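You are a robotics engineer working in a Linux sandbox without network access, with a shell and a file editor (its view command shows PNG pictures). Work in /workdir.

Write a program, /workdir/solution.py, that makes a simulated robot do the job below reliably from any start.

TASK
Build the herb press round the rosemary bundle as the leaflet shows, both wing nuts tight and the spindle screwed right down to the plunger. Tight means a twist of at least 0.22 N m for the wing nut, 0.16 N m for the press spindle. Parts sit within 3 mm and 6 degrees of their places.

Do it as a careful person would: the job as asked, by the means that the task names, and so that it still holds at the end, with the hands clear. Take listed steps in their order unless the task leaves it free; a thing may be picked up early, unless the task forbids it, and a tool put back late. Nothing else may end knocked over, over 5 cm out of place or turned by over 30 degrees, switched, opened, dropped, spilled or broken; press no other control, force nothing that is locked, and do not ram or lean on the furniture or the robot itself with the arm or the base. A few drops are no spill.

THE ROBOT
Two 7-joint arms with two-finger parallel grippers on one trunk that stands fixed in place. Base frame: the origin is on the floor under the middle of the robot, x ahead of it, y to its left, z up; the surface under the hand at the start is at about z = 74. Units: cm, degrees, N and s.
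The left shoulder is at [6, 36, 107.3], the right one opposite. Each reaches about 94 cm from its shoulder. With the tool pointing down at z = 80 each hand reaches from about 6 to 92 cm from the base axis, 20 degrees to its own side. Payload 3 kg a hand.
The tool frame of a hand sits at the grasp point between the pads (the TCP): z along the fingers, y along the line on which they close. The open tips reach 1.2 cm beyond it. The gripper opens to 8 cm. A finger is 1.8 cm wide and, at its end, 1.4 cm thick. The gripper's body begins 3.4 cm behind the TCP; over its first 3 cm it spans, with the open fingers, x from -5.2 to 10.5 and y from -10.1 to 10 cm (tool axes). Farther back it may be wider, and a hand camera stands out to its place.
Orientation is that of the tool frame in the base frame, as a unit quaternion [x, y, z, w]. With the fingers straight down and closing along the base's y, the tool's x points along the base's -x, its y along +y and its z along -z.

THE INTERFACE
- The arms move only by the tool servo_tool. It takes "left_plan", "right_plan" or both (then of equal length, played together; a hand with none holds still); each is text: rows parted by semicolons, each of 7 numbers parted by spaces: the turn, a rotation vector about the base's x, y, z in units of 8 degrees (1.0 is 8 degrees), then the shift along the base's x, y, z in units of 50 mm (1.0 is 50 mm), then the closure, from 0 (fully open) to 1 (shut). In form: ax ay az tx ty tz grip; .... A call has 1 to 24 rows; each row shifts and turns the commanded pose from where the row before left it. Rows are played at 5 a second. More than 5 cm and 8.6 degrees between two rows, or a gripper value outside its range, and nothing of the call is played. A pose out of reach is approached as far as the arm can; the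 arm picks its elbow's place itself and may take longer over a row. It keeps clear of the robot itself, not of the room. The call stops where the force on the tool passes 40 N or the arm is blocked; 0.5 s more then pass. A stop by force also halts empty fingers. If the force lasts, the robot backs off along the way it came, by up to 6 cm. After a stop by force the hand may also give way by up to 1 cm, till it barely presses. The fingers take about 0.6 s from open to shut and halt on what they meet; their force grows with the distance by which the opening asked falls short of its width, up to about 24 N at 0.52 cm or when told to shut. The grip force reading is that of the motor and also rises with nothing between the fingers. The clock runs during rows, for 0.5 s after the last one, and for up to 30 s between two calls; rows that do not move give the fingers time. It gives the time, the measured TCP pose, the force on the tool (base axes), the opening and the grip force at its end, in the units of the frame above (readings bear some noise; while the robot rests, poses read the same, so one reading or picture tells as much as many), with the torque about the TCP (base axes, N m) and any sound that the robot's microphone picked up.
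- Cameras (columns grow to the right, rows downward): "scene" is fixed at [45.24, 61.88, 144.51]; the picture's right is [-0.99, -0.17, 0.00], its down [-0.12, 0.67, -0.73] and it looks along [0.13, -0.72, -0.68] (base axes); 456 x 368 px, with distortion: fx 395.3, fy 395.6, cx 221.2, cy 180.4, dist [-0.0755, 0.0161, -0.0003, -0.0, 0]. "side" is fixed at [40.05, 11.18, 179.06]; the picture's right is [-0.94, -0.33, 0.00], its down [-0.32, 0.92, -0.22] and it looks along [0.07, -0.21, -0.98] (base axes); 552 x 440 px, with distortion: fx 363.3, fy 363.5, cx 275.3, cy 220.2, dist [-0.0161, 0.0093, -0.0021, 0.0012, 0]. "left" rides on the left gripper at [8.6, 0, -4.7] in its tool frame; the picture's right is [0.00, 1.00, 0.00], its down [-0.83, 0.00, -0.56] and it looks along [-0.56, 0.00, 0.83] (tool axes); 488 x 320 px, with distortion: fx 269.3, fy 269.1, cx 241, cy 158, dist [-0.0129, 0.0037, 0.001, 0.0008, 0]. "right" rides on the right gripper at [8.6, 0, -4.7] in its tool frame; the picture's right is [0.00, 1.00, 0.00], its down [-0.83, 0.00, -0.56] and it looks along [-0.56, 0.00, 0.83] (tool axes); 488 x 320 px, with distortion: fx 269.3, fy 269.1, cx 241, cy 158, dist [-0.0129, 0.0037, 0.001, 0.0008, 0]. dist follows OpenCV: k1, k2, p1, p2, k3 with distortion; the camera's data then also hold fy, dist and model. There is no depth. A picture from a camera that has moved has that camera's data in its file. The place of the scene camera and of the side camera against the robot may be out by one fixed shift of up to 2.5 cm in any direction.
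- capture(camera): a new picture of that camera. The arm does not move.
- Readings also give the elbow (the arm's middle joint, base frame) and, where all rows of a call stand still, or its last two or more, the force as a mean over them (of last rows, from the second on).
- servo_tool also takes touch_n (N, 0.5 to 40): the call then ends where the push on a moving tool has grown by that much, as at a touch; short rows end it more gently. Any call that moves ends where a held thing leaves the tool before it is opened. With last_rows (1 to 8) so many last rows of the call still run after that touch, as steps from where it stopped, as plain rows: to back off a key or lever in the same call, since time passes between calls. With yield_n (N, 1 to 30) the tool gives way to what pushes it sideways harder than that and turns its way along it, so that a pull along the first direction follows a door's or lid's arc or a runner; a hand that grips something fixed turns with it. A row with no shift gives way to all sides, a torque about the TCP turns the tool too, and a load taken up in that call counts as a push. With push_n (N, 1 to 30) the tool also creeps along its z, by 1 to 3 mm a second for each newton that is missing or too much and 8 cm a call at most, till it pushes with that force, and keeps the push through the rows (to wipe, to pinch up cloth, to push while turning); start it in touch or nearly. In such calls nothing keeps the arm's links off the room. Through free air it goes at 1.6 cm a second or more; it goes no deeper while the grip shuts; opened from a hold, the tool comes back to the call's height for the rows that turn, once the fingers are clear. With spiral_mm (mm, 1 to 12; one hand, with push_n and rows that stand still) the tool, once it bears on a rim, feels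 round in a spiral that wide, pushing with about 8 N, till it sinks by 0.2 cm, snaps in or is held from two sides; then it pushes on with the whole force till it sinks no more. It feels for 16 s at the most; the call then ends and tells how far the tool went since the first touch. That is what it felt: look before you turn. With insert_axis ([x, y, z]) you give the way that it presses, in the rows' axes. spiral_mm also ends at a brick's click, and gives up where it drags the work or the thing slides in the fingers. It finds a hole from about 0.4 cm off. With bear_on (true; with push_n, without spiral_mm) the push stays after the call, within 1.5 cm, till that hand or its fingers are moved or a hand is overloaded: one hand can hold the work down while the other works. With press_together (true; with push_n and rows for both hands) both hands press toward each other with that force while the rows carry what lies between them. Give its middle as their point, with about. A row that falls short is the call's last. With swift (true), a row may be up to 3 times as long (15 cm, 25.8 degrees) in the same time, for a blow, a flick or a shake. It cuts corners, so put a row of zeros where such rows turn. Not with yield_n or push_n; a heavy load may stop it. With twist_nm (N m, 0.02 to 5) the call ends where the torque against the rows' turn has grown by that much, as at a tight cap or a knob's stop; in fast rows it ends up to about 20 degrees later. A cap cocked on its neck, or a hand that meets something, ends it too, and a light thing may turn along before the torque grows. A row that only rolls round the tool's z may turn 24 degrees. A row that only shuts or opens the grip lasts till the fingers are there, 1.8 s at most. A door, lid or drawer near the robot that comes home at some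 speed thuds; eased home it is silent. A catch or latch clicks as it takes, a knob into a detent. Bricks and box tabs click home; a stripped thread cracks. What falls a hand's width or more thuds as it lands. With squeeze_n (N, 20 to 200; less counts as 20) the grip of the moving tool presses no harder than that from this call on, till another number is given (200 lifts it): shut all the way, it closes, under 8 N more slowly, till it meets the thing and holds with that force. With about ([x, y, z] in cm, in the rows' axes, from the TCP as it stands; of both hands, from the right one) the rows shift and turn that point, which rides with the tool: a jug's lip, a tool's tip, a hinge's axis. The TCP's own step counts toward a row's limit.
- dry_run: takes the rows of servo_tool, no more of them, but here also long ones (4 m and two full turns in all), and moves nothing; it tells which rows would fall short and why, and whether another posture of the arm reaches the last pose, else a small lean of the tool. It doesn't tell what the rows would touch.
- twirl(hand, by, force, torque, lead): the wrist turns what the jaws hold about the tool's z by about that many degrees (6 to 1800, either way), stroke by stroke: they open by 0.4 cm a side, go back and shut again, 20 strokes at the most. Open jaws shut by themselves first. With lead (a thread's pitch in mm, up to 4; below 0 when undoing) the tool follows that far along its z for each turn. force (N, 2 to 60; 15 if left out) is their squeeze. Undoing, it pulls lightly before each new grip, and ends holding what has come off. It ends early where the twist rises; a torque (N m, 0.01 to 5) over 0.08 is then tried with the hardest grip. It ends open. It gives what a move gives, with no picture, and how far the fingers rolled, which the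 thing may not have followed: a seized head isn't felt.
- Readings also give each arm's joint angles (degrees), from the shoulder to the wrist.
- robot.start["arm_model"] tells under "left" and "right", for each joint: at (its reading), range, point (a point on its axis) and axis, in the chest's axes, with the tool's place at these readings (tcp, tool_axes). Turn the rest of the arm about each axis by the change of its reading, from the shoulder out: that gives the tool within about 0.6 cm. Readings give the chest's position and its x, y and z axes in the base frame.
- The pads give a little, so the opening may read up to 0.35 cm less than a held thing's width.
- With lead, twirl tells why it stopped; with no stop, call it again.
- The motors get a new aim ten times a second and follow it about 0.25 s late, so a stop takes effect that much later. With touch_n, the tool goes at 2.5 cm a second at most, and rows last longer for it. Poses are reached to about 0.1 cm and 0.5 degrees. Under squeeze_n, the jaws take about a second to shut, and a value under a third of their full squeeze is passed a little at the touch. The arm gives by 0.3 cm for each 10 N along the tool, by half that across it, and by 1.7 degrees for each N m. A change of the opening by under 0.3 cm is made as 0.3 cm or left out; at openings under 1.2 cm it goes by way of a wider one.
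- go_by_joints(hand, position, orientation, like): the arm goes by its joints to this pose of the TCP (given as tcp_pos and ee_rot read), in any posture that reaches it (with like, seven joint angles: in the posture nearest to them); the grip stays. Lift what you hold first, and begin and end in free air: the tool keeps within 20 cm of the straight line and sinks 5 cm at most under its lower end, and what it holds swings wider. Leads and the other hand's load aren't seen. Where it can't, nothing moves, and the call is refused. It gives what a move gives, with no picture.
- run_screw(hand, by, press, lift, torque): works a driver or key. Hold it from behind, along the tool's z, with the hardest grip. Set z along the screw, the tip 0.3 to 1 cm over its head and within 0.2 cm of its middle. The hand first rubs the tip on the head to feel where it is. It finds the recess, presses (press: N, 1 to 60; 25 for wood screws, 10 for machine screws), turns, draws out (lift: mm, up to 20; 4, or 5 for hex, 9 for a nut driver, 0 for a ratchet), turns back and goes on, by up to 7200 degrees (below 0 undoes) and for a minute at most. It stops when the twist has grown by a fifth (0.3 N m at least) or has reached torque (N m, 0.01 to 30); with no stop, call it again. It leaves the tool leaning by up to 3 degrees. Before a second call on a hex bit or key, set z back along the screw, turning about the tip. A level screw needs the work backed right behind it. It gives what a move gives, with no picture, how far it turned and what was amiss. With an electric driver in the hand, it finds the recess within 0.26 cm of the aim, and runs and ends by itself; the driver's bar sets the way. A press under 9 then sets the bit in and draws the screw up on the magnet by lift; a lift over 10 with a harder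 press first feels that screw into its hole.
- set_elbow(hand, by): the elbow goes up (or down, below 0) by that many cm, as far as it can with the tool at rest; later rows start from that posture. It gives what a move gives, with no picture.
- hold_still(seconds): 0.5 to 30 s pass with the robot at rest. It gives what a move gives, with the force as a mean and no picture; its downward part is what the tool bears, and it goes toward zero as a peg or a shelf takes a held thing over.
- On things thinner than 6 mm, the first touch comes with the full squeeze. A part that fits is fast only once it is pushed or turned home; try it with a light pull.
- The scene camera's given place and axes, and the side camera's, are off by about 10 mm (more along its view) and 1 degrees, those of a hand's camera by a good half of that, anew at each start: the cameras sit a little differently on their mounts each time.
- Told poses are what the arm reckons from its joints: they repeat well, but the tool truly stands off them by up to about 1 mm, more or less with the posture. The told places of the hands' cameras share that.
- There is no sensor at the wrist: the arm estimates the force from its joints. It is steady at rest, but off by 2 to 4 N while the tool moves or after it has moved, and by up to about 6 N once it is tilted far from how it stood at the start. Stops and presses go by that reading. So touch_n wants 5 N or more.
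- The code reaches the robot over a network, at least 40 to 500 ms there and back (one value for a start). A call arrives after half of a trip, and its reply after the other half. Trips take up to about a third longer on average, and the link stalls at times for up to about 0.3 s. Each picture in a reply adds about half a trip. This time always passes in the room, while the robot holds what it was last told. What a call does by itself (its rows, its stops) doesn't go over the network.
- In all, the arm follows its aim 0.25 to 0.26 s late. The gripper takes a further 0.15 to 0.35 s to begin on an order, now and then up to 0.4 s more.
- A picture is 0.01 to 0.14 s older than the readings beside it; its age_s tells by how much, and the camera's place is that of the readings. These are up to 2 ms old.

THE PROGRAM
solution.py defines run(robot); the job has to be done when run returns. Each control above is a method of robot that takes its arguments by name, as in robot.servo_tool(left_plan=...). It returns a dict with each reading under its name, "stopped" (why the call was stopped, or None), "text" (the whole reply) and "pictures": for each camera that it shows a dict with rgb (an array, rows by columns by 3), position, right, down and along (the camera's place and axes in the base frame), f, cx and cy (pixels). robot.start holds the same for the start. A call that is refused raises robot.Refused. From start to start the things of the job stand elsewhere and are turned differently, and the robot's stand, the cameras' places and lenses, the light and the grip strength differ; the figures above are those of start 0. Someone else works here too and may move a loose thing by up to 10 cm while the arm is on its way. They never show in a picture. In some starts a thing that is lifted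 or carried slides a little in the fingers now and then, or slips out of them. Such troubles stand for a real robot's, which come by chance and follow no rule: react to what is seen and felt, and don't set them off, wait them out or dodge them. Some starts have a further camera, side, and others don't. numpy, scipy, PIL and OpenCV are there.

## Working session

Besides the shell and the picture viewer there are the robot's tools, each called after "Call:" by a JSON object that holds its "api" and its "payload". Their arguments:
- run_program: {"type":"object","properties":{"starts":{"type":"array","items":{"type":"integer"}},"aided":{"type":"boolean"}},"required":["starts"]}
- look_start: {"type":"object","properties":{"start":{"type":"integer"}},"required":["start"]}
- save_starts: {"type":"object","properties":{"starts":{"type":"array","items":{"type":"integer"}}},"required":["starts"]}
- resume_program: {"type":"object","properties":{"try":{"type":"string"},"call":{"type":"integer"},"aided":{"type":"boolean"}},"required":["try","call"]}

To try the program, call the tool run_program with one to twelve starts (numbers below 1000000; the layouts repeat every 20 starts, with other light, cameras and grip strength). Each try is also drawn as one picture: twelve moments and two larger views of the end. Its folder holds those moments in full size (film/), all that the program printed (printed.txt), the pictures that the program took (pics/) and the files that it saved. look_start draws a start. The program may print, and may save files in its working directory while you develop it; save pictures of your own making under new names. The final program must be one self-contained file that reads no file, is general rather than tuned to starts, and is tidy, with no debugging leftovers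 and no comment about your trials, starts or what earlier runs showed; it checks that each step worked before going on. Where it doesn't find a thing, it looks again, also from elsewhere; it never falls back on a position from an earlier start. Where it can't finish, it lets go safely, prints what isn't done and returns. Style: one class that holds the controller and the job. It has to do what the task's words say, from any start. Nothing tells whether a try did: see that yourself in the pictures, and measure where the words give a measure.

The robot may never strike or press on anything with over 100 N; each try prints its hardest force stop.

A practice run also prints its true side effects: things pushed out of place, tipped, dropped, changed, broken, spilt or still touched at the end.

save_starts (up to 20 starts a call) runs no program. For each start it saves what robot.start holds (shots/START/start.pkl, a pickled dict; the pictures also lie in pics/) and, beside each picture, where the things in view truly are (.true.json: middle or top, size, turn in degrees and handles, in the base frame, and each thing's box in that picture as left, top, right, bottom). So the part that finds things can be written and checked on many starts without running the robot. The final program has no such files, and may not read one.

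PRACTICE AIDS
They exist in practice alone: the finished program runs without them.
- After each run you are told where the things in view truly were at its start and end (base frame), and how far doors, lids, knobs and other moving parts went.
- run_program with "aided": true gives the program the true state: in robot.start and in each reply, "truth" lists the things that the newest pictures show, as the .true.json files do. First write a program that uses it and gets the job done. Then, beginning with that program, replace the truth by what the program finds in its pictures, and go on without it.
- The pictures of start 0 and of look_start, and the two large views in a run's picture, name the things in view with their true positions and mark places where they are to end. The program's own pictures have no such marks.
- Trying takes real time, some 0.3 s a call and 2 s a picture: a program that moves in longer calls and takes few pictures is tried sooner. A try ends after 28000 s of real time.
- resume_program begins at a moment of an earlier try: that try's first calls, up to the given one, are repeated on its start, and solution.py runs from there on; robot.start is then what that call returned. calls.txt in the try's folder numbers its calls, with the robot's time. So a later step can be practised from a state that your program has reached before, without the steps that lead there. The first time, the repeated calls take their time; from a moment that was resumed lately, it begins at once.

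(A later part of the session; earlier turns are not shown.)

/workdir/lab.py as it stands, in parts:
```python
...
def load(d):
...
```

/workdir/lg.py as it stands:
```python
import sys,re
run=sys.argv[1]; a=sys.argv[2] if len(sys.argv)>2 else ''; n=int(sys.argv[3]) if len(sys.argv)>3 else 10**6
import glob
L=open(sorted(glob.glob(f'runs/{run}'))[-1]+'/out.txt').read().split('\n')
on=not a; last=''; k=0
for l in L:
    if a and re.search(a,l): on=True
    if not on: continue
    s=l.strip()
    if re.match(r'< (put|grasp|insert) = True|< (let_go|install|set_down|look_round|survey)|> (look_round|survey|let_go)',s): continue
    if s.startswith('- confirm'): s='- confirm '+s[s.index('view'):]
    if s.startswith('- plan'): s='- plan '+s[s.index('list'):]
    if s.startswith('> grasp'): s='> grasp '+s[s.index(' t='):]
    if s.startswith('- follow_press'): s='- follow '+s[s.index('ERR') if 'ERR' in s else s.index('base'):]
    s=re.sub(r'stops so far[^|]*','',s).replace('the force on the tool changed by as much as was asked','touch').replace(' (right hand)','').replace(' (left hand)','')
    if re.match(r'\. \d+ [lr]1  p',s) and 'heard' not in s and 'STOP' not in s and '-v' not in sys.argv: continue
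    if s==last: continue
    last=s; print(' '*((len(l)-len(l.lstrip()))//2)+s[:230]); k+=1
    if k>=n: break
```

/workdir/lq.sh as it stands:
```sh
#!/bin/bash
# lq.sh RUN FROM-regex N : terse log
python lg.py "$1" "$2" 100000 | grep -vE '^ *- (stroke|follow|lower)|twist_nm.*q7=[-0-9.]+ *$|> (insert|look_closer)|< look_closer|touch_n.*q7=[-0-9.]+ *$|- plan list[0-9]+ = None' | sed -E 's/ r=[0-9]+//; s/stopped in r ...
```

```bash
cd /workdir && python -c "
import pickle,pprint
s=pickle.load(open('shots/0/start.pkl','rb'))
pprint.pprint(s['arm_model'],width=200)
print([k for k in s])
"; ./lq.sh 019_start110 'install nut' 70 200
```

```text
{'left': {'at': [-26.02, -29.11, 61.67, 128.04, 27.22, 69.05, 21.91],
          'axis': [[0.0, 0.0, -1.0], [-0.4386, 0.8987, 0.0], [0.4372, 0.2134, -0.8737], [0.483, 0.7638, 0.4283], [-0.8669, 0.3483, 0.3565], [0.3731, 0.9278, 0.001], [-0.0013, -0.0005, 1.0]],
          'point': [[6.0, 36.0, 0.0], [6.0, 36.0, 0.0], [-7.82, 29.26, 27.61], [-1.56, 24.23, 29.51], [32.75, 6.37, 22.67], [32.75, 6.37, 22.67], [40.93, 3.09, 11.98]],
          'range': [[-164.0, 164.0], [-99.0, 99.0], [-164.0, 164.0], [6.0, 174.0], [-164.0, 164.0], [-33.0, 179.0], [-209.0, 119.0]],
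          'slides': [False, False, False, False, False, False, False],
          'tcp': [40.94, 3.1, 1.98],
          'tool_axes': [[-1.0, 0.0, -0.0013], [0.0, 1.0, 0.0005], [0.0013, 0.0005, -1.0]]},
 'right': {'at': [-6.53, -9.93, 0.87, 143.44, 0.28, 46.56, -5.92],
           'axis': [[0.0, 0.0, 1.0], [0.1137, 0.9935, 0.0], [-0.1714, 0.0196, 0.985], [0.0988, 0.9951, -0.0026], [0.7215, -0.0734, -0.6885], [0.1022, 0.9948, 0.001], [-0.001, 0.0011, -1.0]],
           'point': [[6.0, -36.0, 0.0], [6.0, -36.0, 0.0], [0.58, -35.38, 31.13], [8.67, -36.18, 32.55], [42.03, -39.55, 12.1], [42.03, -39.55, 12.1], [50.77, -40.43, 1.39]],
           'range': [[-164.0, 164.0], [-99.0, 99.0], [-164.0, 164.0], [6.0, 174.0], [-164.0, 164.0], [-33.0, 179.0], [-209.0, 119.0]],
           'slides': [False, False, False, False, False, False, False],
           'tcp': [50.76, -40.42, -8.61],
           'tool_axes': [[-1.0, -0.0011, 0.001], [-0.0011, 1.0, 0.0011], [-0.001, 0.0011, -1.0]]}}
['stopped', 'text', 'time_s', 'left_tcp_pos', 'left_ee_rot', 'left_ft_force', 'left_moment', 'left_gripper_width', 'left_finger_force', 'left_joint angles', 'left_elbow', 'right_tcp_pos', 'right_ee_rot', 'right_ft_force', 'right_moment', 'right_gripper_width', 'right_finger_force', 'right_joint angles', 'right_elbow', 'chest position', 'chest axes', 'pictures', 'arm_model']
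> install nut [78.27 -35.68 75.62] tilt 91.1 sc 0.55 ERR [0.27 0.02 0.02] ttilt 90 yaw 174/175 on base [-7.8 0.0 14.8] t=483.7 n=234
 > find nut [78.27 -35.68 75.62] tilt 91.1 sc 0.55 ERR [0.27 0.02 0.02] ttilt 90 yaw 174/175 t=483.7 n=234
 < find = None nut [78.00 -35.65 75.64] tilt 88.9 sc 1.00 ERR [0.00 0.05 0.04] ttilt 90 yaw 174/175
 - plan list34 = way(r [78.0 -35.3 76.0] lean 1 roll 40 str 64 glean -90 at [0.0 0.0 1.4] cost 1.9)
 > grasp  t=501.1 n=243
  - confirm view68 = True nut [78.00 -35.64 75.66] tilt 89.1 sc 1.00 ERR [-0.00 0.06 0.06] ttilt 90 yaw 174/175 rate 1.1
  . 248 r1 {'squeeze_n': 200} p=[78.03, -35.38, 76.01] F=[-0.3, 2.3, 0.4] M=0.02 w=3.73 g=35.9 q7=-109.5
 - measure_load view69 = True nut [77.97 -35.64 81.63] tilt 89.3 sc 1.00 ERR [-0.03 0.06 0.03] ttilt 90 yaw 174/174 held [1.41 0.00 0.38] ax [-1.00 0.00 -0.00] 1.00 []
 > put on right board [0.0 -2.0 0.8] t=515.7 n=250
  - measure_load view70 = True nut [74.90 -39.27 78.42] tilt 89.8 sc 1.00 ERR [0.00 0.03 0.02] ttilt 90 yaw -125/-125 held [1.41 0.00 0.38] ax [-1.00 0.00 -0.00] 0.93 []
  - confirm view71 = True nut [74.80 -39.18 75.47] tilt 88.9 sc 1.00 ERR [-0.10 0.02 -0.13] ttilt 90 yaw -123/-125 rate 1.0
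 - plan list43 = way(r [74.5 -39.0 76.3] lean 19 roll -82 str 56 glean 70 at [0.0 0.0 1.4] cost 2.2)
 > grasp  t=531.3 n=262
  - confirm view72 = True nut [74.90 -39.23 75.63] tilt 89.6 sc 1.00 ERR [-0.00 -0.03 0.03] ttilt 90 yaw -124/-125 rate 1.06
  . 268 r1 {'squeeze_n': 200} p=[74.65, -39.07, 76.26] F=[0.5, 1.5, 1.5] M=-0.03 w=3.74 g=35.9 q7=-5.1
 - measure_load view73 = True nut [74.88 -39.22 81.56] tilt 89.5 sc 1.00 ERR [-0.02 -0.02 0.06] ttilt 90 yaw -125/-125 held [-1.10 0.00 1.08] ax [0.94 0.00 -0.34] 1.10 []
 > put on right board [7.1 2.1 4.3] t=550.0 n=270
  . 273 r7  p=[78.77, -45.68, 83.16] F=[1.8, 1.5, -1.5] M=0.0 w=3.73 g=36.3 q7=-162.2 STOP the right forearm leant on something, up to 20 N | | the arm was blocked (forearm on something outside); the 
  - measure_load view74 = True nut [79.21 -46.07 82.82] tilt 0.6 sc 1.00 ERR [-0.09 0.03 -0.08] ttilt 1 yaw 31/31 held [-1.10 0.00 1.08] ax [0.94 0.00 -0.34] 1.09 []
  . 276 r3  p=[79.05, -45.73, 83.56] F=[0.8, 1.6, -2.0] M=-0.03 w=3.73 g=36.0 q7=-161.1 STOP the right forearm leant on something, up to 41 N | hardest press of base, trunk or arm so far: 39 N | | the
  - measure_load view75 = True nut [79.47 -46.11 83.19] tilt 0.8 sc 1.00 ERR [-0.03 -0.01 -0.01] ttilt 1 yaw 31/31 held [-1.10 0.00 1.08] ax [0.94 0.00 -0.34] 1.10 []
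  . 279 r3  p=[79.03, -45.77, 83.56] F=[0.8, 1.8, -1.8] M=-0.01 w=3.73 g=35.9 q7=-161.0 STOP the right forearm leant on something, up to 21 N | hardest press of base, trunk or arm so far: 39 N | | the
  - measure_load view76 = True nut [79.46 -46.12 83.20] tilt 0.8 sc 1.00 ERR [-0.04 -0.02 0.00] ttilt 1 yaw 31/31 held [-1.10 0.00 1.08] ax [0.94 0.00 -0.34] 1.08 []
  . 282 r3  p=[79.38, -45.88, 83.71] F=[-0.7, 2.4, -0.7] M=-0.04 w=3.73 g=35.6 q7=-160.2 STOP the right forearm leant on something, up to 41 N | hardest press of base, trunk or arm so far: 39 N | | th
  - measure_load view77 = True nut [79.83 -46.23 83.35] tilt 1.1 sc 1.00 ERR [-0.07 0.07 -0.05] ttilt 1 yaw 31/31 held [-1.10 0.00 1.08] ax [0.94 0.00 -0.34] 1.11 []
 < put = False
 > set_down t=568.4 n=283
  > put on right board [7.1 2.1 4.3] t=568.4 n=283
   . 285 r3  p=[79.49, -46.2, 83.59] F=[-1.2, 2.1, 0.0] M=0.07 w=3.73 g=35.4 q7=-160.9 STOP the right forearm leant on something, up to 39 N | hardest press of base, trunk or arm so far: 39 N | | the 
   - measure_load view78 = True nut [79.93 -46.55 83.28] tilt 0.9 sc 1.00 ERR [-0.07 0.05 -0.02] ttilt 1 yaw 31/32 held [-1.10 0.00 1.08] ax [0.94 0.00 -0.34] 1.08 []
   . 288 r3  p=[79.51, -46.29, 83.53] F=[-1.5, 1.9, 0.0] M=0.04 w=3.73 g=35.6 q7=-160.5 STOP the right forearm leant on something, up to 41 N | hardest press of base, trunk or arm so far: 39 N | | the
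   - measure_load view79 = True nut [79.94 -46.64 83.19] tilt 0.7 sc 1.00 ERR [-0.06 0.06 -0.01] ttilt 1 yaw 31/31 held [-1.10 0.00 1.08] ax [0.94 0.00 -0.34] 1.09 []
   . 291 r3  p=[79.61, -46.26, 83.67] F=[0.0, 2.0, -1.5] M=0.03 w=3.73 g=35.5 q7=-159.6 STOP the right forearm leant on something, up to 41 N | hardest press of base, trunk or arm so far: 40 N | | the
   - measure_load view80 = True nut [80.06 -46.58 83.34] tilt 0.8 sc 1.00 ERR [-0.04 0.02 -0.06] ttilt 1 yaw 31/31 held [-1.10 0.00 1.08] ax [0.94 0.00 -0.34] 1.10 []
   . 294 r3  p=[79.69, -46.32, 83.77] F=[-0.7, 1.0, -1.7] M=0.09 w=3.73 g=35.7 q7=-159.9 STOP the right forearm leant on something, up to 37 N | hardest press of base, trunk or arm so far: 40 N | | th
   - measure_load view81 = True nut [80.15 -46.70 83.43] tilt 0.9 sc 1.00 ERR [-0.05 0.00 -0.07] ttilt 1 yaw 32/32 held [-1.10 0.00 1.08] ax [0.94 0.00 -0.34] 1.11 []
  < put = False
  > put on right board [7.1 3.9 4.3] t=581.2 n=295
   . 297 r7  p=[81.27, -46.41, 82.26] F=[0.3, 3.0, -2.0] M=-0.07 w=3.73 g=35.6 q7=-106.0 STOP the right forearm leant on something, up to 29 N | hardest press of base, trunk or arm so far: 40 N | | th
   - measure_load view82 = True nut [81.62 -46.86 81.93] tilt 0.4 sc 1.00 ERR [-0.08 0.04 -0.07] ttilt 1 yaw 17/17 held [-1.10 0.00 1.08] ax [0.94 0.00 -0.34] 1.14 []
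   . 300 r3  p=[81.39, -46.32, 82.22] F=[1.1, 2.6, -1.4] M=-0.12 w=3.73 g=35.4 q7=-105.3 STOP the right forearm leant on something, up to 16 N | hardest press of base, trunk or arm so far: 40 N | | th
   - measure_load view83 = True nut [81.71 -46.79 81.86] tilt 0.4 sc 1.00 ERR [-0.09 0.01 -0.04] ttilt 1 yaw 17/17 held [-1.10 0.00 1.08] ax [0.94 0.00 -0.34] 1.13 []
   - measure_load view84 = True nut [81.79 -46.74 81.88] tilt 0.2 sc 1.00 ERR [-0.01 0.06 -0.02] ttilt 1 yaw 17/17 held [-1.10 0.00 1.08] ax [0.94 0.00 -0.34] 1.16 []
    . 306 r5 {'touch_n': 8} p=[81.5, -46.17, 81.07] F=[1.5, 0.5, -0.5] M=0.1 w=3.73 g=35.6 q7=-92.2  the right forearm leant on something, up to 35 N | hardest press of base, trunk or arm so far: 40 N
     . 307 r7 {'touch_n': 6} p=[81.78, -46.13, 80.72] F=[0.6, 1.9, -1.3] M=0.02 w=3.73 g=35.6 q7=-88.9 STOP the right forearm leant on something, up to 45 N | hardest press of base, trunk or arm so fa
     . 308 r6 {'touch_n': 6} p=[81.66, -46.12, 79.39] F=[-0.2, 2.1, 0.9] M=0.07 w=3.73 g=35.4 q7=-78.5  the right forearm leant on something, up to 29 N | hardest press of base, trunk or arm so far: 4
   - confirm view85 = False nut [81.73 -46.80 79.38] tilt 0.0 sc 1.00 ERR [0.13 -0.20 3.28] ttilt 28 yaw 17/30 rate 0.22
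 > find nut [81.73 -46.80 79.38] tilt 0.0 sc 0.00 ERR [0.13 -0.20 3.28] ttilt 28 yaw 17/30 t=603.7 n=312
 < find = None nut [81.74 -46.23 75.53] tilt 16.8 sc 1.00 ERR [0.14 0.37 -0.57] ttilt 28 yaw 19/30
Traceback (most recent call last):
 File "solution.py", line 1620, in g
  try: return f(self)
        ~^^^^^^
 File "solution.py", line 1512, in build
  self.install(max(loose, key=lambda part: part.score + 0.2 * part.pose[2, 2]), target)
  ~~~~~~~~~~~~^^^^^^^^^^^^^^^^^^^^^^^^^^^^^^^^^^^^^^^^^^^^^^^^^^^^^^^^^^^^^^^^^^^^^^^^^
 File "solution.py", line 1568, in g
  try: r=f(self,*a,**k)
     ~^^^^^^^^^^^^^
 File "solution.py", line 1386, in install
  self.carry(part, target)
  ~~~~~~~~~~^^^^^^^^^^^^^^
 File "solution.py", line 1369, in carry
  raise RuntimeError(f"no hand can get at the {part.kind}")
RuntimeError: no hand can get at the nut

end 629.3 real 1460 ['nut', 'nut', 'spindle']
```

```bash
cd /workdir && ./lq.sh 019_start107 'install nut' 75 180 | grep -v '^ *- confirm'
```

```text
> install nut [68.63 -18.85 75.53] tilt 88.2 sc 0.56 ERR [0.03 0.05 -0.07] ttilt 90 yaw 123/124 on base [-7.8 0.0 14.8] t=391.7 n=241
 > find nut [68.63 -18.85 75.53] tilt 88.2 sc 0.56 ERR [0.03 0.05 -0.07] ttilt 90 yaw 123/124 t=391.7 n=241
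 < find = None nut [68.61 -18.92 75.59] tilt 88.4 sc 1.00 ERR [0.01 -0.02 -0.01] ttilt 90 yaw 123/124
 - plan list47 = way(r [68.9 -18.7 76.1] lean 2 roll -26 str 57 glean -90 at [0.0 0.0 1.4] cost 1.9)
 > grasp  t=401.3 n=249
  . 254 r1 {'squeeze_n': 200} p=[68.82, -18.78, 76.02] F=[0.8, -0.4, 2.6] M=-0.02 w=3.73 g=37.6 q7=-50.5
 - measure_load view70 = True nut [68.55 -18.88 81.49] tilt 89.0 sc 1.00 ERR [0.05 0.02 -0.01] ttilt 90 yaw 124/124 held [1.41 0.00 0.46] ax [-1.00 0.00 -0.00] 1.06 []
 > put on right board [-7.5 0.5 0.8] t=413.0 n=256
  - measure_load view71 = True nut [70.55 -18.70 78.39] tilt 90.0 sc 1.00 ERR [-0.05 0.00 -0.01] ttilt 91 yaw -116/-116 held [1.41 0.00 0.46] ax [-1.00 0.00 -0.00] 0.88 []
 - plan list48 = way(r [70.3 -18.6 76.2] lean 18 roll -90 str 55 glean 70 at [0.0 0.0 1.4] cost 2.4)
 > grasp  t=426.3 n=268
  . 273 r9 {'touch_n': 9} p=[70.57, -18.41, 77.69] F=[1.5, -0.7, 0.6] M=0.03 w=5.6 g=0.1 q7=4.6 STOP the right forearm leant on something, up to 31 N | | the arm was blocked (forea
 < grasp = False
 > find nut [70.70 -18.68 75.59] tilt 89.5 sc 0.00 ERR [0.00 0.02 -0.01] ttilt 90 yaw -115/-115 t=439.4 n=274
 < find = None nut [70.71 -18.65 75.60] tilt 88.8 sc 1.00 ERR [0.01 0.05 0.00] ttilt 90 yaw -115/-115
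 - plan list48 = way(r [70.4 -18.5 76.3] lean 19 roll -93 str 55 glean 70 at [0.0 0.0 1.4] cost 3.6)
 > grasp  t=447.4 n=282
  . 286 r9 {'touch_n': 9} p=[70.56, -18.34, 77.6] F=[1.7, 1.0, 0.2] M=-0.15 w=5.6 g=0.1 q7=4.3 STOP the right forearm leant on something, up to 36 N | | the arm was blocked (forear
 < grasp = False
 > find nut [70.70 -18.66 75.62] tilt 89.0 sc 0.00 ERR [0.00 0.04 0.02] ttilt 90 yaw -115/-115 t=459.1 n=287
 < find = None nut [70.70 -18.67 75.60] tilt 88.2 sc 1.00 ERR [-0.00 0.03 0.00] ttilt 90 yaw -115/-115
 - plan list48 = way(r [70.4 -18.5 76.3] lean 18 roll -93 str 55 glean 70 at [0.0 0.0 1.4] cost 4.5)
 > grasp  t=467.3 n=295
  . 299 r9 {'touch_n': 9} p=[70.7, -18.3, 77.53] F=[0.9, -0.7, 1.7] M=-0.05 w=5.6 g=0.0 q7=5.3 STOP the right forearm leant on something, up to 32 N | | the arm was blocked (forear
 < grasp = False
 > find nut [70.70 -18.68 75.60] tilt 88.9 sc 0.00 ERR [-0.00 0.02 0.00] ttilt 90 yaw -115/-115 t=479.2 n=300
 < find = None nut [70.69 -18.67 75.61] tilt 88.4 sc 1.00 ERR [-0.01 0.03 0.01] ttilt 90 yaw -115/-115
 - plan list48 = way(r [70.4 -18.5 76.3] lean 18 roll -92 str 55 glean 70 at [0.0 0.0 1.4] cost 5.5)
 > grasp  t=487.3 n=308
  . 312 r9 {'touch_n': 9} p=[70.53, -18.43, 77.6] F=[0.8, -2.3, 0.5] M=0.03 w=5.6 g=0.0 q7=4.4 STOP the right forearm leant on something, up to 25 N | | the arm was blocked (forear
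 < grasp = False
 > find nut [70.70 -18.67 75.61] tilt 89.0 sc 0.00 ERR [-0.00 0.03 0.01] ttilt 90 yaw -115/-115 t=499.0 n=313
 < find = None nut [70.70 -18.65 75.61] tilt 88.7 sc 1.00 ERR [-0.00 0.05 0.01] ttilt 90 yaw -115/-115
 - plan list48 = way(r [70.4 -18.5 76.3] lean 19 roll -93 str 55 glean 70 at [0.0 0.0 1.4] cost 6.6)
 > grasp  t=507.0 n=321
  . 325 r9 {'touch_n': 9} p=[70.43, -18.53, 77.67] F=[1.6, -0.9, 1.4] M=0.02 w=5.6 g=0.0 q7=4.8 STOP the right forearm leant on something, up to 10 N | | the arm was blocked; the c
 < grasp = False
 > find nut [70.69 -18.67 75.63] tilt 88.9 sc 0.00 ERR [-0.01 0.03 0.03] ttilt 90 yaw -115/-115 t=518.2 n=326
 < find = None nut [70.69 -18.67 75.59] tilt 88.6 sc 1.00 ERR [-0.01 0.03 -0.01] ttilt 90 yaw -115/-115
 - plan list48 = way(r [70.4 -18.5 76.3] lean 19 roll -93 str 55 glean 70 at [0.0 0.0 1.4] cost 7.6)
 > grasp  t=526.5 n=334
  . 338 r9 {'touch_n': 9} p=[70.64, -18.4, 77.69] F=[0.9, -0.6, 0.8] M=-0.05 w=5.6 g=0.1 q7=4.3 STOP the right forearm leant on something, up to 38 N | | the arm was blocked (forea
 < grasp = False
 > find nut [70.70 -18.67 75.60] tilt 89.4 sc 0.00 ERR [-0.00 0.03 -0.00] ttilt 90 yaw -115/-115 t=538.0 n=339
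 < find = None nut [70.69 -18.66 75.62] tilt 88.5 sc 1.00 ERR [-0.01 0.04 0.02] ttilt 90 yaw -115/-115
 - plan list48 = way(r [70.4 -18.5 76.3] lean 19 roll -92 str 55 glean 70 at [0.0 0.0 1.4] cost 8.5)
 > grasp  t=545.9 n=347
  . 351 r9 {'touch_n': 9} p=[70.59, -18.35, 77.66] F=[0.6, 0.6, 0.3] M=-0.02 w=5.6 g=0.1 q7=4.6 STOP the right forearm leant on something, up to 31 N | | the arm was blocked (forea
 < grasp = False
 > find nut [70.69 -18.67 75.62] tilt 89.0 sc 0.00 ERR [-0.01 0.03 0.02] ttilt 90 yaw -115/-115 t=557.6 n=352
 < find = None nut [70.71 -18.64 75.57] tilt 88.8 sc 1.00 ERR [0.01 0.06 -0.03] ttilt 90 yaw -115/-115
 - plan list48 = way(r [70.4 -18.5 76.3] lean 19 roll -93 str 55 glean 70 at [0.0 0.0 1.4] cost 9.6)
 > grasp  t=565.7 n=360
  . 364 r9 {'touch_n': 9} p=[70.55, -18.43, 77.65] F=[2.0, 0.8, 1.3] M=-0.13 w=5.6 g=0.0 q7=4.8 STOP the right forearm leant on something, up to 33 N | | the arm was blocked (forea
 < grasp = False
 > find nut [70.70 -18.67 75.59] tilt 88.9 sc 0.00 ERR [0.00 0.03 -0.01] ttilt 90 yaw -115/-115 t=577.6 n=365
 < find = None nut [70.72 -18.66 75.57] tilt 88.5 sc 1.00 ERR [0.02 0.04 -0.03] ttilt 90 yaw -115/-115
 - plan list48 = way(r [70.4 -18.5 76.3] lean 19 roll -92 str 55 glean 70 at [0.0 0.0 1.4] cost 10.6)
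 > grasp  t=585.5 n=373
  . 377 r9 {'touch_n': 9} p=[70.6, -18.48, 77.55] F=[0.3, -1.7, 1.2] M=0.07 w=5.6 g=0.0 q7=4.4 STOP the right forearm leant on something, up to 37 N | | the arm was blocked (forear
 < grasp = False
 > find nut [70.71 -18.68 75.60] tilt 88.7 sc 0.00 ERR [0.01 0.02 -0.00] ttilt 90 yaw -115/-115 t=597.2 n=378
 < find = None nut [70.69 -18.66 75.60] tilt 88.2 sc 1.00 ERR [-0.01 0.04 0.00] ttilt 90 yaw -115/-115
 - plan list48 = way(r [70.4 -18.5 76.3] lean 18 roll -92 str 55 glean 70 at [0.0 0.0 1.4] cost 11.5)
```

```bash
cd /workdir && ./lq.sh 019_start103 'install nut' 170 170 | grep -vE '^ *(- confirm.*True|> find|> grasp)'
```

```text
> install nut [72.80 -22.89 75.66] tilt 91.0 sc 0.56 ERR [0.00 0.11 0.06] ttilt 90 yaw -156/-155 on base [-7.8 0.0 14.8] t=460.6 n=271
 < find = None nut [72.86 -22.90 75.62] tilt 88.9 sc 1.00 ERR [0.06 0.10 0.02] ttilt 90 yaw -155/-155
 - plan list45 = way(r [72.7 -22.6 76.3] lean 19 roll -134 str 59 glean 70 at [0.0 0.0 1.4] cost 3.4)
  . 284 r1 {'squeeze_n': 200} p=[72.7, -22.61, 76.23] F=[1.2, 1.3, 1.0] M=-0.06 w=3.75 g=25.1 q7=110.2
 - measure_load view75 = True nut [72.78 -22.84 81.59] tilt 88.8 sc 1.00 ERR [-0.02 0.06 -0.01] ttilt 90 yaw -156/-155 held [-1.11 0.00 1.09] ax [0.94 0.00 -0.34] 1.00 []
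 > put on right board [7.1 2.1 4.3] t=485.7 n=286
  - measure_load view76 = True nut [75.37 -33.53 81.88] tilt 0.1 sc 1.00 ERR [-0.03 0.07 -0.12] ttilt 1 yaw 27/26 held [-1.11 0.00 1.09] ax [0.94 0.00 -0.34] 1.13 []
 - plan list1 = way(r [75.1 -33.5 79.8] lean 0 roll -20 str 61 glean 0 at [0.0 0.0 1.6] cost 0.4)
  . 305 r1 {'squeeze_n': 200} p=[75.21, -33.59, 79.74] F=[1.0, -0.2, 0.9] M=0.04 w=1.62 g=24.6 q7=-12.4
 - measure_load view79 = True nut [75.29 -33.63 85.30] tilt 0.2 sc 1.00 ERR [-0.01 0.07 -0.10] ttilt 0 yaw 26/26 held [0.00 0.00 1.55] ax [-0.00 0.00 -1.00] 1.13 []
 > put on right board [7.1 2.1 4.3] t=518.5 n=307
  - measure_load view80 = True nut [75.38 -33.56 81.86] tilt 0.2 sc 1.00 ERR [0.08 0.04 -0.14] ttilt 0 yaw 27/27 held [0.00 0.00 1.55] ax [-0.00 0.00 -1.00] 1.08 []
 - plan list1 = way(r [75.0 -33.8 80.2] lean 0 roll -19 str 61 glean 0 at [0.0 0.0 1.6] cost 0.0)
  . 324 r1 {'squeeze_n': 200} p=[74.85, -33.82, 80.4] F=[0.5, 0.4, -0.1] M=0.08 w=1.58 g=24.3 q7=-14.0
 - measure_load view83 = True nut [74.87 -33.80 85.55] tilt 0.3 sc 1.00 ERR [-0.33 -0.10 0.25] ttilt 0 yaw 28/28 held [-0.01 -0.00 1.87] ax [0.00 0.00 -1.00] 1.18 []
 > put on right board [7.1 2.1 4.3] t=537.6 n=326
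  - measure_load view84 = True nut [75.43 -33.57 81.95] tilt 0.2 sc 1.00 ERR [-0.27 -0.17 0.25] ttilt 1 yaw 27/28 held [-0.01 -0.00 1.87] ax [0.00 0.00 -1.00] 1.10 []
    . 332 r5 {'touch_n': 6} p=[75.29, -33.62, 80.38] F=[0.6, -0.6, 0.7] M=0.12 w=1.58 g=25.7 q7=-14.3 STOP touch;
 - plan list1 = way(r [75.4 -33.6 80.3] lean 0 roll -19 str 61 glean 0 at [0.0 0.0 1.6] cost 0.0)
  . 343 r1 {'squeeze_n': 200} p=[75.32, -33.61, 80.29] F=[0.5, 0.2, 0.4] M=0.08 w=1.58 g=24.5 q7=-14.3
 - measure_load view87 = True nut [75.38 -33.62 85.51] tilt 0.2 sc 1.00 ERR [-0.32 -0.12 0.21] ttilt 0 yaw 28/28 held [-0.01 0.00 1.82] ax [0.00 0.00 -1.00] 1.18 []
 > put on right board [7.1 2.1 4.3] t=557.5 n=345
  - measure_load view88 = True nut [75.41 -33.58 82.00] tilt 0.3 sc 1.00 ERR [-0.29 -0.18 0.20] ttilt 0 yaw 27/28 held [-0.01 0.00 1.82] ax [0.00 0.00 -1.00] 1.12 []
    . 351 r5 {'touch_n': 6} p=[75.33, -33.66, 80.31] F=[0.7, -0.1, 0.5] M=0.06 w=1.58 g=25.2 q7=-14.4 STOP touch;
 - plan list1 = way(r [75.3 -33.6 80.3] lean 0 roll -20 str 61 glean 0 at [0.0 0.0 1.6] cost 0.0)
  . 362 r1 {'squeeze_n': 200} p=[75.21, -33.48, 80.29] F=[0.2, -0.4, -0.2] M=0.08 w=1.6 g=24.9 q7=-15.1
 - measure_load view91 = True nut [75.24 -33.50 85.55] tilt 0.1 sc 1.00 ERR [-0.26 -0.10 0.15] ttilt 1 yaw 28/28 held [-0.01 0.01 1.81] ax [0.00 0.00 -1.00] 1.16 []
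 > put on right board [7.1 2.1 4.3] t=578.0 n=364
  - measure_load view92 = True nut [75.40 -33.59 81.91] tilt 0.1 sc 1.00 ERR [-0.30 -0.09 0.11] ttilt 1 yaw 28/28 held [-0.01 0.01 1.81] ax [0.00 0.00 -1.00] 1.10 []
    . 370 r5 {'touch_n': 6} p=[75.24, -33.68, 80.27] F=[1.0, 1.2, 0.7] M=-0.01 w=1.6 g=25.3 q7=-15.2 STOP touch;
 - plan list1 = way(r [75.3 -33.7 80.3] lean 0 roll -20 str 61 glean 0 at [0.0 0.0 1.6] cost 0.0)
  . 381 r1 {'squeeze_n': 200} p=[75.13, -33.73, 80.31] F=[1.2, 0.2, 1.2] M=0.02 w=1.58 g=25.4 q7=-15.5
 - measure_load view95 = True nut [75.15 -33.72 85.69] tilt 0.1 sc 1.00 ERR [-0.35 -0.12 0.19] ttilt 0 yaw 27/27 held [-0.03 -0.01 1.78] ax [0.00 0.00 -1.00] 1.19 []
 > put on right board [7.1 2.1 4.3] t=598.4 n=383
  - measure_load view96 = True nut [75.39 -33.60 81.79] tilt 0.3 sc 1.00 ERR [-0.31 -0.10 0.19] ttilt 0 yaw 27/28 held [-0.03 -0.01 1.78] ax [0.00 0.00 -1.00] 1.12 []
    . 389 r5 {'touch_n': 6} p=[75.36, -33.64, 80.31] F=[0.1, 0.3, -0.9] M=-0.02 w=1.58 g=25.2 q7=-16.2 STOP touch;
 - plan list1 = way(r [75.5 -33.5 80.2] lean 0 roll -19 str 61 glean 0 at [0.0 0.0 1.6] cost 0.0)
  . 400 r1 {'squeeze_n': 200} p=[75.4, -33.62, 80.33] F=[0.7, 0.4, -0.3] M=0.12 w=1.6 g=25.3 q7=-16.0
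 - measure_load view99 = True nut [75.43 -33.59 85.62] tilt 0.2 sc 1.00 ERR [-0.27 -0.09 0.12] ttilt 1 yaw 28/28 held [-0.01 0.00 1.79] ax [0.00 0.00 -1.00] 1.18 []
 > put on right board [7.1 2.1 4.3] t=618.5 n=402
  - measure_load view100 = True nut [75.38 -33.57 81.81] tilt 0.2 sc 1.00 ERR [-0.32 -0.17 0.11] ttilt 1 yaw 28/28 held [-0.01 0.00 1.79] ax [0.00 0.00 -1.00] 1.10 []
    . 408 r5 {'touch_n': 6} p=[75.31, -33.71, 80.27] F=[1.1, 0.8, -0.2] M=-0.05 w=1.6 g=24.4 q7=-16.4 STOP touch;
 - plan list1 = way(r [75.3 -33.7 80.3] lean 0 roll -19 str 61 glean 0 at [0.0 0.0 1.6] cost 0.0)
  . 419 r1 {'squeeze_n': 200} p=[75.24, -33.7, 80.26] F=[-0.1, 0.1, 0.7] M=-0.03 w=1.6 g=25.0 q7=-17.0
 - measure_load view103 = True nut [75.30 -33.65 85.89] tilt 0.2 sc 1.00 ERR [-0.30 -0.15 0.39] ttilt 0 yaw 28/28 held [0.00 0.00 1.55] ax [-0.00 0.00 -1.00] 1.20 []
 > put on right board [7.1 2.1 4.3] t=639.0 n=421
  - measure_load view104 = True nut [75.32 -33.67 81.88] tilt 0.1 sc 1.00 ERR [-0.38 -0.17 0.38] ttilt 0 yaw 28/28 held [0.00 0.00 1.55] ax [-0.00 0.00 -1.00] 1.20 []
    . 427 r5 {'touch_n': 6} p=[75.37, -33.61, 80.24] F=[-0.6, -0.1, 0.1] M=-0.01 w=1.6 g=24.7 q7=-16.8 STOP touch;
    . 428 r4 {'touch_n': 6} p=[75.36, -33.61, 80.24] F=[0.0, 0.1, 0.5] M=0.01 w=1.6 g=24.9 q7=-16.8 STOP touch;
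 - plan list1 = way(r [75.4 -33.6 80.3] lean 0 roll -20 str 61 glean 0 at [0.0 0.0 1.6] cost 0.0)
  . 439 r1 {'squeeze_n': 200} p=[75.39, -33.49, 80.38] F=[1.3, 0.1, 1.1] M=0.12 w=1.58 g=25.2 q7=-16.8
 - measure_load view107 = True nut [75.38 -33.53 85.60] tilt 0.2 sc 1.00 ERR [-0.22 -0.13 0.20] ttilt 1 yaw 27/28 held [-0.01 -0.01 1.90] ax [0.00 -0.00 -1.00] 1.09 []
 > put on right board [7.1 2.1 4.3] t=660.2 n=441
  - measure_load view108 = True nut [75.43 -33.58 81.84] tilt 0.4 sc 1.00 ERR [-0.27 -0.18 0.14] ttilt 1 yaw 27/28 held [-0.01 -0.01 1.90] ax [0.00 -0.00 -1.00] 1.03 []
    . 447 r5 {'touch_n': 6} p=[75.29, -33.7, 80.36] F=[0.8, 1.0, 0.3] M=-0.04 w=1.58 g=25.5 q7=-17.2 STOP touch;
 - plan list1 = way(r [75.3 -33.7 80.2] lean 0 roll -20 str 61 glean 0 at [0.0 0.0 1.6] cost 0.0)
  . 458 r1 {'squeeze_n': 200} p=[75.24, -33.76, 80.28] F=[-0.2, 1.5, 0.1] M=0.03 w=1.58 g=25.1 q7=-17.5
 - measure_load view111 = True nut [75.29 -33.67 85.58] tilt 0.1 sc 1.00 ERR [-0.31 -0.17 0.18] ttilt 0 yaw 27/28 held [-0.01 0.00 1.81] ax [0.00 -0.00 -1.00] 1.15 []
 > put on right board [7.1 2.1 4.3] t=680.8 n=460
  - measure_load view112 = True nut [75.28 -33.67 81.88] tilt 0.1 sc 1.00 ERR [-0.32 -0.17 0.18] ttilt 0 yaw 28/28 held [-0.01 0.00 1.81] ax [0.00 -0.00 -1.00] 1.11 []
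    . 466 r5 {'touch_n': 6} p=[75.29, -33.57, 80.28] F=[1.0, 1.8, 1.0] M=-0.13 w=1.58 g=25.3 q7=-17.9 STOP touch;
 - plan list1 = way(r [75.4 -33.6 80.3] lean 0 roll -20 str 61 glean 0 at [0.0 0.0 1.6] cost 0.0)
  . 477 r1 {'squeeze_n': 200} p=[75.27, -33.64, 80.32] F=[0.2, 0.3, 1.0] M=-0.01 w=1.58 g=25.2 q7=-17.8
 - measure_load view115 = True nut [75.37 -33.57 85.63] tilt 0.1 sc 1.00 ERR [-0.33 -0.17 0.23] ttilt 0 yaw 27/28 held [-0.02 -0.00 1.79] ax [0.00 0.00 -1.00] 1.18 []
 > put on right board [7.1 2.1 4.3] t=701.6 n=479
  - measure_load view116 = True nut [75.35 -33.63 81.88] tilt 0.1 sc 1.00 ERR [-0.35 -0.13 0.18] ttilt 0 yaw 27/28 held [-0.02 -0.00 1.79] ax [0.00 0.00 -1.00] 1.13 []
    . 485 r5 {'touch_n': 6} p=[75.24, -33.66, 80.31] F=[0.9, 0.6, -0.9] M=-0.02 w=1.58 g=24.8 q7=-18.0 STOP touch;
 - plan list1 = way(r [75.3 -33.6 80.3] lean 0 roll -20 str 61 glean 0 at [0.0 0.0 1.6] cost 0.0)
  . 496 r1 {'squeeze_n': 200} p=[75.29, -33.64, 80.34] F=[0.8, 0.9, 0.6] M=0.12 w=1.58 g=25.4 q7=-18.2
 - measure_load view119 = True nut [75.24 -33.57 85.60] tilt 0.1 sc 1.00 ERR [-0.36 -0.17 0.20] ttilt 0 yaw 27/27 held [-0.01 0.00 1.83] ax [0.00 -0.00 -1.00] 1.20 []
 > put on right board [7.1 2.1 4.3] t=722.1 n=498
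  - measure_load view120 = True nut [75.43 -33.68 81.84] tilt 0.1 sc 1.00 ERR [-0.27 -0.18 0.14] ttilt 0 yaw 27/27 held [-0.01 0.00 1.83] ax [0.00 -0.00 -1.00] 1.10 []
    . 504 r5 {'touch_n': 6} p=[75.31, -33.61, 80.3] F=[1.4, 0.0, 0.4] M=0.06 w=1.58 g=25.6 q7=-18.8 STOP touch;
 - plan list1 = way(r [75.4 -33.6 80.2] lean 0 roll -19 str 61 glean 0 at [0.0 0.0 1.6] cost 0.0)
  . 515 r1 {'squeeze_n': 200} p=[75.32, -33.59, 80.28] F=[-0.1, 0.5, -0.4] M=-0.01 w=1.6 g=24.4 q7=-19.3
 - measure_load view123 = True nut [75.35 -33.49 85.52] tilt 0.4 sc 1.00 ERR [-0.35 -0.09 0.12] ttilt 0 yaw 28/28 held [-0.01 0.00 1.81] ax [0.00 0.00 -1.00] 1.17 []
 > put on right board [7.1 2.1 4.3] t=742.8 n=517
  - measure_load view124 = True nut [75.37 -33.62 81.90] tilt 0.1 sc 1.00 ERR [-0.33 -0.12 0.10] ttilt 1 yaw 27/27 held [-0.01 0.00 1.81] ax [0.00 0.00 -1.00] 1.11 []
    . 523 r5 {'touch_n': 6} p=[75.29, -33.67, 80.28] F=[0.8, 0.9, -0.3] M=-0.07 w=1.6 g=24.8 q7=-18.7 STOP touch;
 - plan list1 = way(r [75.3 -33.6 80.3] lean 0 roll -20 str 61 glean 0 at [0.0 0.0 1.6] cost 0.0)
  . 534 r1 {'squeeze_n': 200} p=[75.33, -33.64, 80.32] F=[1.4, 0.1, 0.0] M=0.06 w=1.58 g=25.1 q7=-18.6
 - measure_load view127 = True nut [75.36 -33.59 85.57] tilt 0.4 sc 1.00 ERR [-0.24 -0.09 0.17] ttilt 0 yaw 27/27 held [-0.01 0.00 1.86] ax [0.00 -0.00 -1.00] 1.15 []
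 > put on right board [7.1 2.1 4.3] t=762.7 n=536
  - measure_load view128 = True nut [75.35 -33.67 81.89] tilt 0.1 sc 1.00 ERR [-0.25 -0.07 0.19] ttilt 1 yaw 28/28 held [-0.01 0.00 1.86] ax [0.00 -0.00 -1.00] 1.08 []
    . 542 r5 {'touch_n': 6} p=[75.29, -33.61, 80.32] F=[1.5, 0.0, 0.5] M=0.1 w=1.58 g=24.7 q7=-19.3 STOP touch;
Traceback (most recent call last):
 File "solution.py", line 1620, in g
  try: return f(self)
        ~^^^^^^
 File "solution.py", line 1512, in build
  self.install(max(loose, key=lambda part: part.score + 0.2 * part.pose[2, 2]), target)
  ~~~~~~~~~~~~^^^^^^^^^^^^^^^^^^^^^^^^^^^^^^^^^^^^^^^^^^^^^^^^^^^^^^^^^^^^^^^^^^^^^^^^^
 File "solution.py", line 1568, in g
  try: r=f(self,*a,**k)
     ~^^^^^^^^^^^^^
 File "solution.py", line 1395, in install
  raise RuntimeError(f"the {part.kind} won't go into its place")
RuntimeError: the nut won't go into its place

end 779.7 real 1680 ['nut', 'nut', 'spindle']
```

```bash
cd /workdir && cat lab2.py | head -70; cat t15.py t16.py; python lg.py 019_start103 '< first_look' 32 | cut -c1-150
```

```text
import pickle,glob,sys,os,time
for f in sorted(glob.glob('/workdir/src/*.py')): exec(compile(open(f).read(),f,'exec'))
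TRUE = {'base':'press base','pan':'drip pan','disc':'drain disc','tube':'sieve tube','bundle':'rosemary bundle','plunger':'red plunger','crossbar':'wooden crossbar','sleeve':'black sleeve','nut':'wing nut','spindle':'press spindle'}
np.set_printoptions(precision=2,suppress=True,linewidth=200)
def r2(v,n=2): return '['+' '.join(f'{x:.{n}f}' for x in np.ravel(v))+']'
class Log:
    def __init__(s,run):
        s.dir=sorted(glob.glob(f'/workdir/runs/{run}'))[-1]
        s.d=pickle.load(open(s.dir+'/log.pkl','rb')); s.raw=s.d['views']; s.cache={}
    def view(s,k):
        if k not in s.cache:
            l=s.raw[k]; pic=dict(l['pic']); pic['rgb']=cv2.imdecode(pic['rgb'],1)
            v=make_view(pic,l['hand'],l['width']); v.rgb=pic['rgb']
            v.tool=shifted(v.tool,-s.d['bias'][v.hand]); v.eye=v.tool@s.d['mounts'][v.hand]; describe(v,s.d['white'][v.hand]); v.no=k
            s.cache[k]=v
        return s.cache[k]
    def parts(s,k):
        out=[make_part(kind,p.copy()) for kind,p,m in s.raw[k]['parts']]
        for p,(_,_,m) in zip(out,s.raw[k]['parts']): p.score=1.0; p.mate=out[0] if m else None
        return out
    def truth(s,k,kind,near):
        l=[t for t in s.raw[k]['truth'] or [] if t['name']==TRUE[kind]]
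        return min(l,key=lambda t:np.linalg.norm(np.subtract(t['centre'],near))) if l else None
    def press(s,k):
        class R: start={'left_tcp_pos':[45,48,104],'right_tcp_pos':[45,-48,104],'left_ee_rot':[0,1,0,0],'right_ee_rot':[0,1,0,0]}
        p=HerbPress(R()); p.parts=s.parts(k); p.leaflet=s.d['leaflet']; p.mounts=s.d['mounts']; p.in_reach=lambda *a:True; p.working=s.raw[k]['hand']
        return p
def draw(v,parts,sc=2,crop=None,pad=10,size=None,others=None):
    im=cv2.resize((255*(v.rgb[:,:,::-1]/255.)**0.75).astype(np.uint8),None,fx=sc,fy=sc,interpolation=cv2.INTER_CUBIC); U=[]
    for p in parts:
        e=visible_edges(v,p,parts if others is None else others)
        if not len(e[0]): continue
        m=match_edges(v,p.pose,*e,1)
        if crop is None or p is crop: U.append(m.pixels)
        for u,o,w in zip(m.pixels,m.offset,m.met):
            cv2.circle(im,tuple(np.round(((u+.5)*sc-.5)*4).astype(int)),4,(0,255,0) if w>0.3 else (0,0,255),-1,cv2.LINE_AA,2)
    if crop is not None and U:
        U=np.vstack(U); c=(U.min(0)+U.max(0))/2; r=(U.max(0)-U.min(0)).max()/2+pad
        im=cv2.getRectSubPix(im,(int(2*r*sc),)*2,tuple(c*sc))
    if size: im=cv2.resize(im,(size,size),interpolation=cv2.INTER_AREA)
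    return im[::-1,::-1].copy()
def tile(ims,cols,name):
    h,w=max(i.shape[0] for i in ims),max(i.shape[1] for i in ims)
    ims=[np.pad(i,((0,h-i.shape[0]),(0,w-i.shape[1]),(0,0))) for i in ims]
    while len(ims)%cols: ims.append(np.zeros_like(ims[0]))
    cv2.imwrite(f'/workdir/v/{name}.png',np.vstack([np.hstack(ims[i:i+cols]) for i in range(0,len(ims),cols)]))
def label(im,t): return cv2.putText(im,str(t),(4,16),0,0.55,(0,255,255),1,cv2.LINE_AA)
import re
def closer_calls(L,kind):
    """(start n, guess centre, view numbers, result line) of each look_closer."""
    lines=open(L.dir+'/out.txt').read().split('\n'); out=[]
    for i,l in enumerate(lines):
        m=re.search(r'> look_closer '+kind+r' \[(\S+) (\S+) (\S+)\].* n=(\d+)',l)
        if not m: continue
        res=next((x for x in lines[i:] if '< look_closer' in x),'')
        cnt=next((int(re.search(r'list(\d+)',x).group(1)) for x in lines[i:] if '< look_round' in x),0)
        n=int(m.group(4)); ks=[k for k,r in enumerate(L.raw) if r['n']>n][:cnt]
        if ks: out.append((n,np.array([float(m.group(j)) for j in (1,2,3)]),ks,res.strip()))
    return out
from lab2 import *
def tl(h,T):
    l,y=swing_twist(T); return f'{h[0]} {r2(T[:3,3],1)} lean {np.linalg.norm(l):.0f} roll {wrist_roll(h,T)[0]:.0f} str {stretch(h,T):.0f}'
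def show(p,part,target):
    t0=time.time(); pk=p.pickups(part); t1=time.time(); st=p.stopovers(part); t2=time.time()
    for i,g in enumerate([target,*st,None]):
        w=p.plan(part,pk,g)
        if w: break
    print(part.kind,r2(centre(part),1),'tilt %.0f'%angle_between(part.pose[:3,2],Z),'axis %.0f'%bearing(part.pose[:,2]),len(pk),'goal',i,len(st),w and (tl(w.hand,w.tool),w.grip.lean,round(w.cost,1),w.grip.rough),g and r2(g.offset[:3,3],1),g and list(g.yaws)[:30] if i>1 else '','%.1f %.1f %.1f s'%(t1-t0,t2-t1,time.time()-t2))
    return w
if __name__=='__main__':
  for run in sys.argv[1:]:
   for d in sorted(glob.glob('runs/'+run)):
    if not os.path.exists(d+"/log.pkl"): continue
    L=Log(os.path.basename(d)); print(d)
    ks=[k for k,l in enumerate(L.raw) if any(kind=='crossbar' and m for kind,_,m in l['parts'])]
    k=ks[3] if len(ks)>3 else len(L.raw)-1
    p=L.press(k); p.working='right'
    T=dict(zip(ORDER,p.places()))
    for part in p.parts:
        if part.kind in('nut','spindle','crossbar') and not part.mate: show(p,part,T[part.kind])
from lab2 import *
from collections import Counter
def why(p,part):
    scene=p.scene(); names=[q.kind for q in p.parts]+['leaflet','ground']; C=Counter()
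    for hand in ('right',):
        for grip in GRIPS[part.kind]:
            for yaw in grip.yaws:
                tool=grip_pose(part,grip,yaw,p.floors())
                roll=wrist_roll(hand,tool)[0]
                if tool[2,2]>0.1: continue
                if abs(roll)>ROLL or stretch(hand,tool)>REACH: C['reach']+=1; continue
                a=gaps(HAND_BOXES,tool,scene); b=gaps(finger_boxes(grip.opening),tool,scene)
                r=tuple(['H:'+names[i] for i in np.nonzero(a<=0.4)[0]]+['F:'+names[i] for i in np.nonzero(b<=0.02)[0]])
                C[r]+=1
    print(part.kind,r2(centre(part)),C.most_common(12))
if __name__=='__main__':
  ims=[]
  for run,kind,i in (('017_start16','spindle',0),('017_start7','spindle',0),('017_start7','nut',0)):
    L=Log(run)
    ks=[k for k,l in enumerate(L.raw) if any(kind=='crossbar' and m for kind,_,m in l['parts'])]
    k=ks[3] if len(ks)>3 else len(L.raw)-1
    p=L.press(k); part=[q for q in p.parts if q.kind==kind][i]; why(p,part)
    for kk in sorted(range(len(L.raw)),key=lambda j:np.linalg.norm(np.array(L.raw[j]['pic']['position'])-centre(part))+100*(not in_sight(L.view(j),centre(part)[None])[0]) if j<=k else 1e3)[:1]:
        ims.append(draw(L.view(kk),[part],3,crop=part,pad=60,size=450))
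  tile(ims,3,'a')
< first_look = None
  base [76.66 2.87 81.45] tilt 0.0 sc 0.94 ERR [-0.04 -0.03 -0.05] ttilt 0 yaw 170/-10
  left board [74.62 31.89 74.40] tilt 0.0 sc 0.84
  right board [73.55 -26.42 76.15] tilt 0.0 sc 0.86
  pan [59.65 23.14 76.46] tilt 0.0 sc 0.87 ERR [-0.05 -0.06 0.06] ttilt 0 yaw 15/114
  disc [85.93 33.05 75.84] tilt 0.0 sc 1.00 ERR [-0.07 -0.05 0.04] ttilt 0 yaw -7/88
  bundle [75.98 29.11 77.33] tilt 0.0 sc 0.65 ERR [-0.12 0.01 0.03] ttilt 0 yaw -87/-55
  plunger [75.72 19.18 76.55] tilt 0.0 sc 1.05 ERR [-0.08 -0.02 0.05] ttilt 0 yaw -74/97
  tube [74.99 42.18 77.83] tilt 0.0 sc 0.83 ERR [-0.11 -0.02 0.03] ttilt 0 yaw -26/31
  sleeve [80.67 -24.72 80.25] tilt 0.0 sc 1.29 ERR [-0.03 0.08 -0.05] ttilt 0 yaw 15/-92
  sleeve [80.95 -17.72 80.26] tilt 0.0 sc 1.21 ERR [-0.05 0.08 -0.04] ttilt 0 yaw -26/-92
  crossbar [69.32 -38.87 75.71] tilt 0.0 sc 1.13 ERR [-0.08 0.03 0.01] ttilt 0 yaw 122/-58
  spindle [85.16 -28.71 76.54] tilt 79.2 sc 0.89 ERR [0.16 0.09 0.14] ttilt 75 yaw -72/89
  nut [72.80 -22.89 75.66] tilt 91.0 sc 0.56 ERR [0.00 0.11 0.06] ttilt 90 yaw -156/-155
  nut [70.00 -13.22 75.73] tilt 84.0 sc 0.48 ERR [-0.10 0.08 0.13] ttilt 90 yaw -170/-171
> bring_base_near t=37.4 n=27 r=337
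 - wanted_shift  = [-8.00 -3.00 0.00]
 - plan list14 = way(l [77.7 8.3 76.9] lean 0 roll 56 str 69 glean 0 at [0.0 5.5 2.9] cost 1.7)
 > grasp  t=69.8 n=29 r=384
  - confirm view16 = True base [76.66 2.86 81.45] tilt 0.0 sc 0.94 ERR [-0.04 -0.04 -0.05] ttilt 0 yaw 170/-10 rate 0.89
  . 33 l9 {'touch_n': 9} p=[77.62, 8.32, 76.92] F=[-1.2, -0.3, -1.0] M=0.2 w=2.03 g=0.1 q7=24.2
  . 34 l1 {'squeeze_n': 200} p=[77.62, 8.26, 76.91] F=[-1.3, -1.9, -0.2] M=0.41 w=0.71 g=24.8 q7=24.6
 - follow ERR [-0.01 0.02 -0.05] ttilt 0 yaw -178/2 fit 0.65
 - wanted_shift  = [-3.00 -1.00 0.00]
 - plan list28 = way(l [71.2 6.2 76.9] lean 0 roll 72 str 64 glean 0 at [0.0 5.5 2.9] cost 1.2)
 > grasp  t=97.1 n=44 r=441
  - confirm view20 = True base [71.39 0.71 81.45] tilt 0.0 sc 0.94 ERR [-0.01 0.01 -0.05] ttilt 0 yaw -178/2 rate 0.93
  . 48 l10 {'touch_n': 9} p=[71.17, 6.23, 76.86] F=[-2.0, 1.7, 1.3] M=0.23 w=1.95 g=0.1 q7=45.1
  . 49 l1 {'squeeze_n': 200} p=[71.16, 6.17, 76.88] F=[-1.4, -0.7, -0.2] M=0.19 w=0.7 g=25.2 q7=45.1
 - follow ERR [-0.04 -0.03 -0.05] ttilt 0 yaw -172/8 fit 0.64
 - wanted_shift  = [0.00 0.00 0.00]
< bring_base_near = None
```

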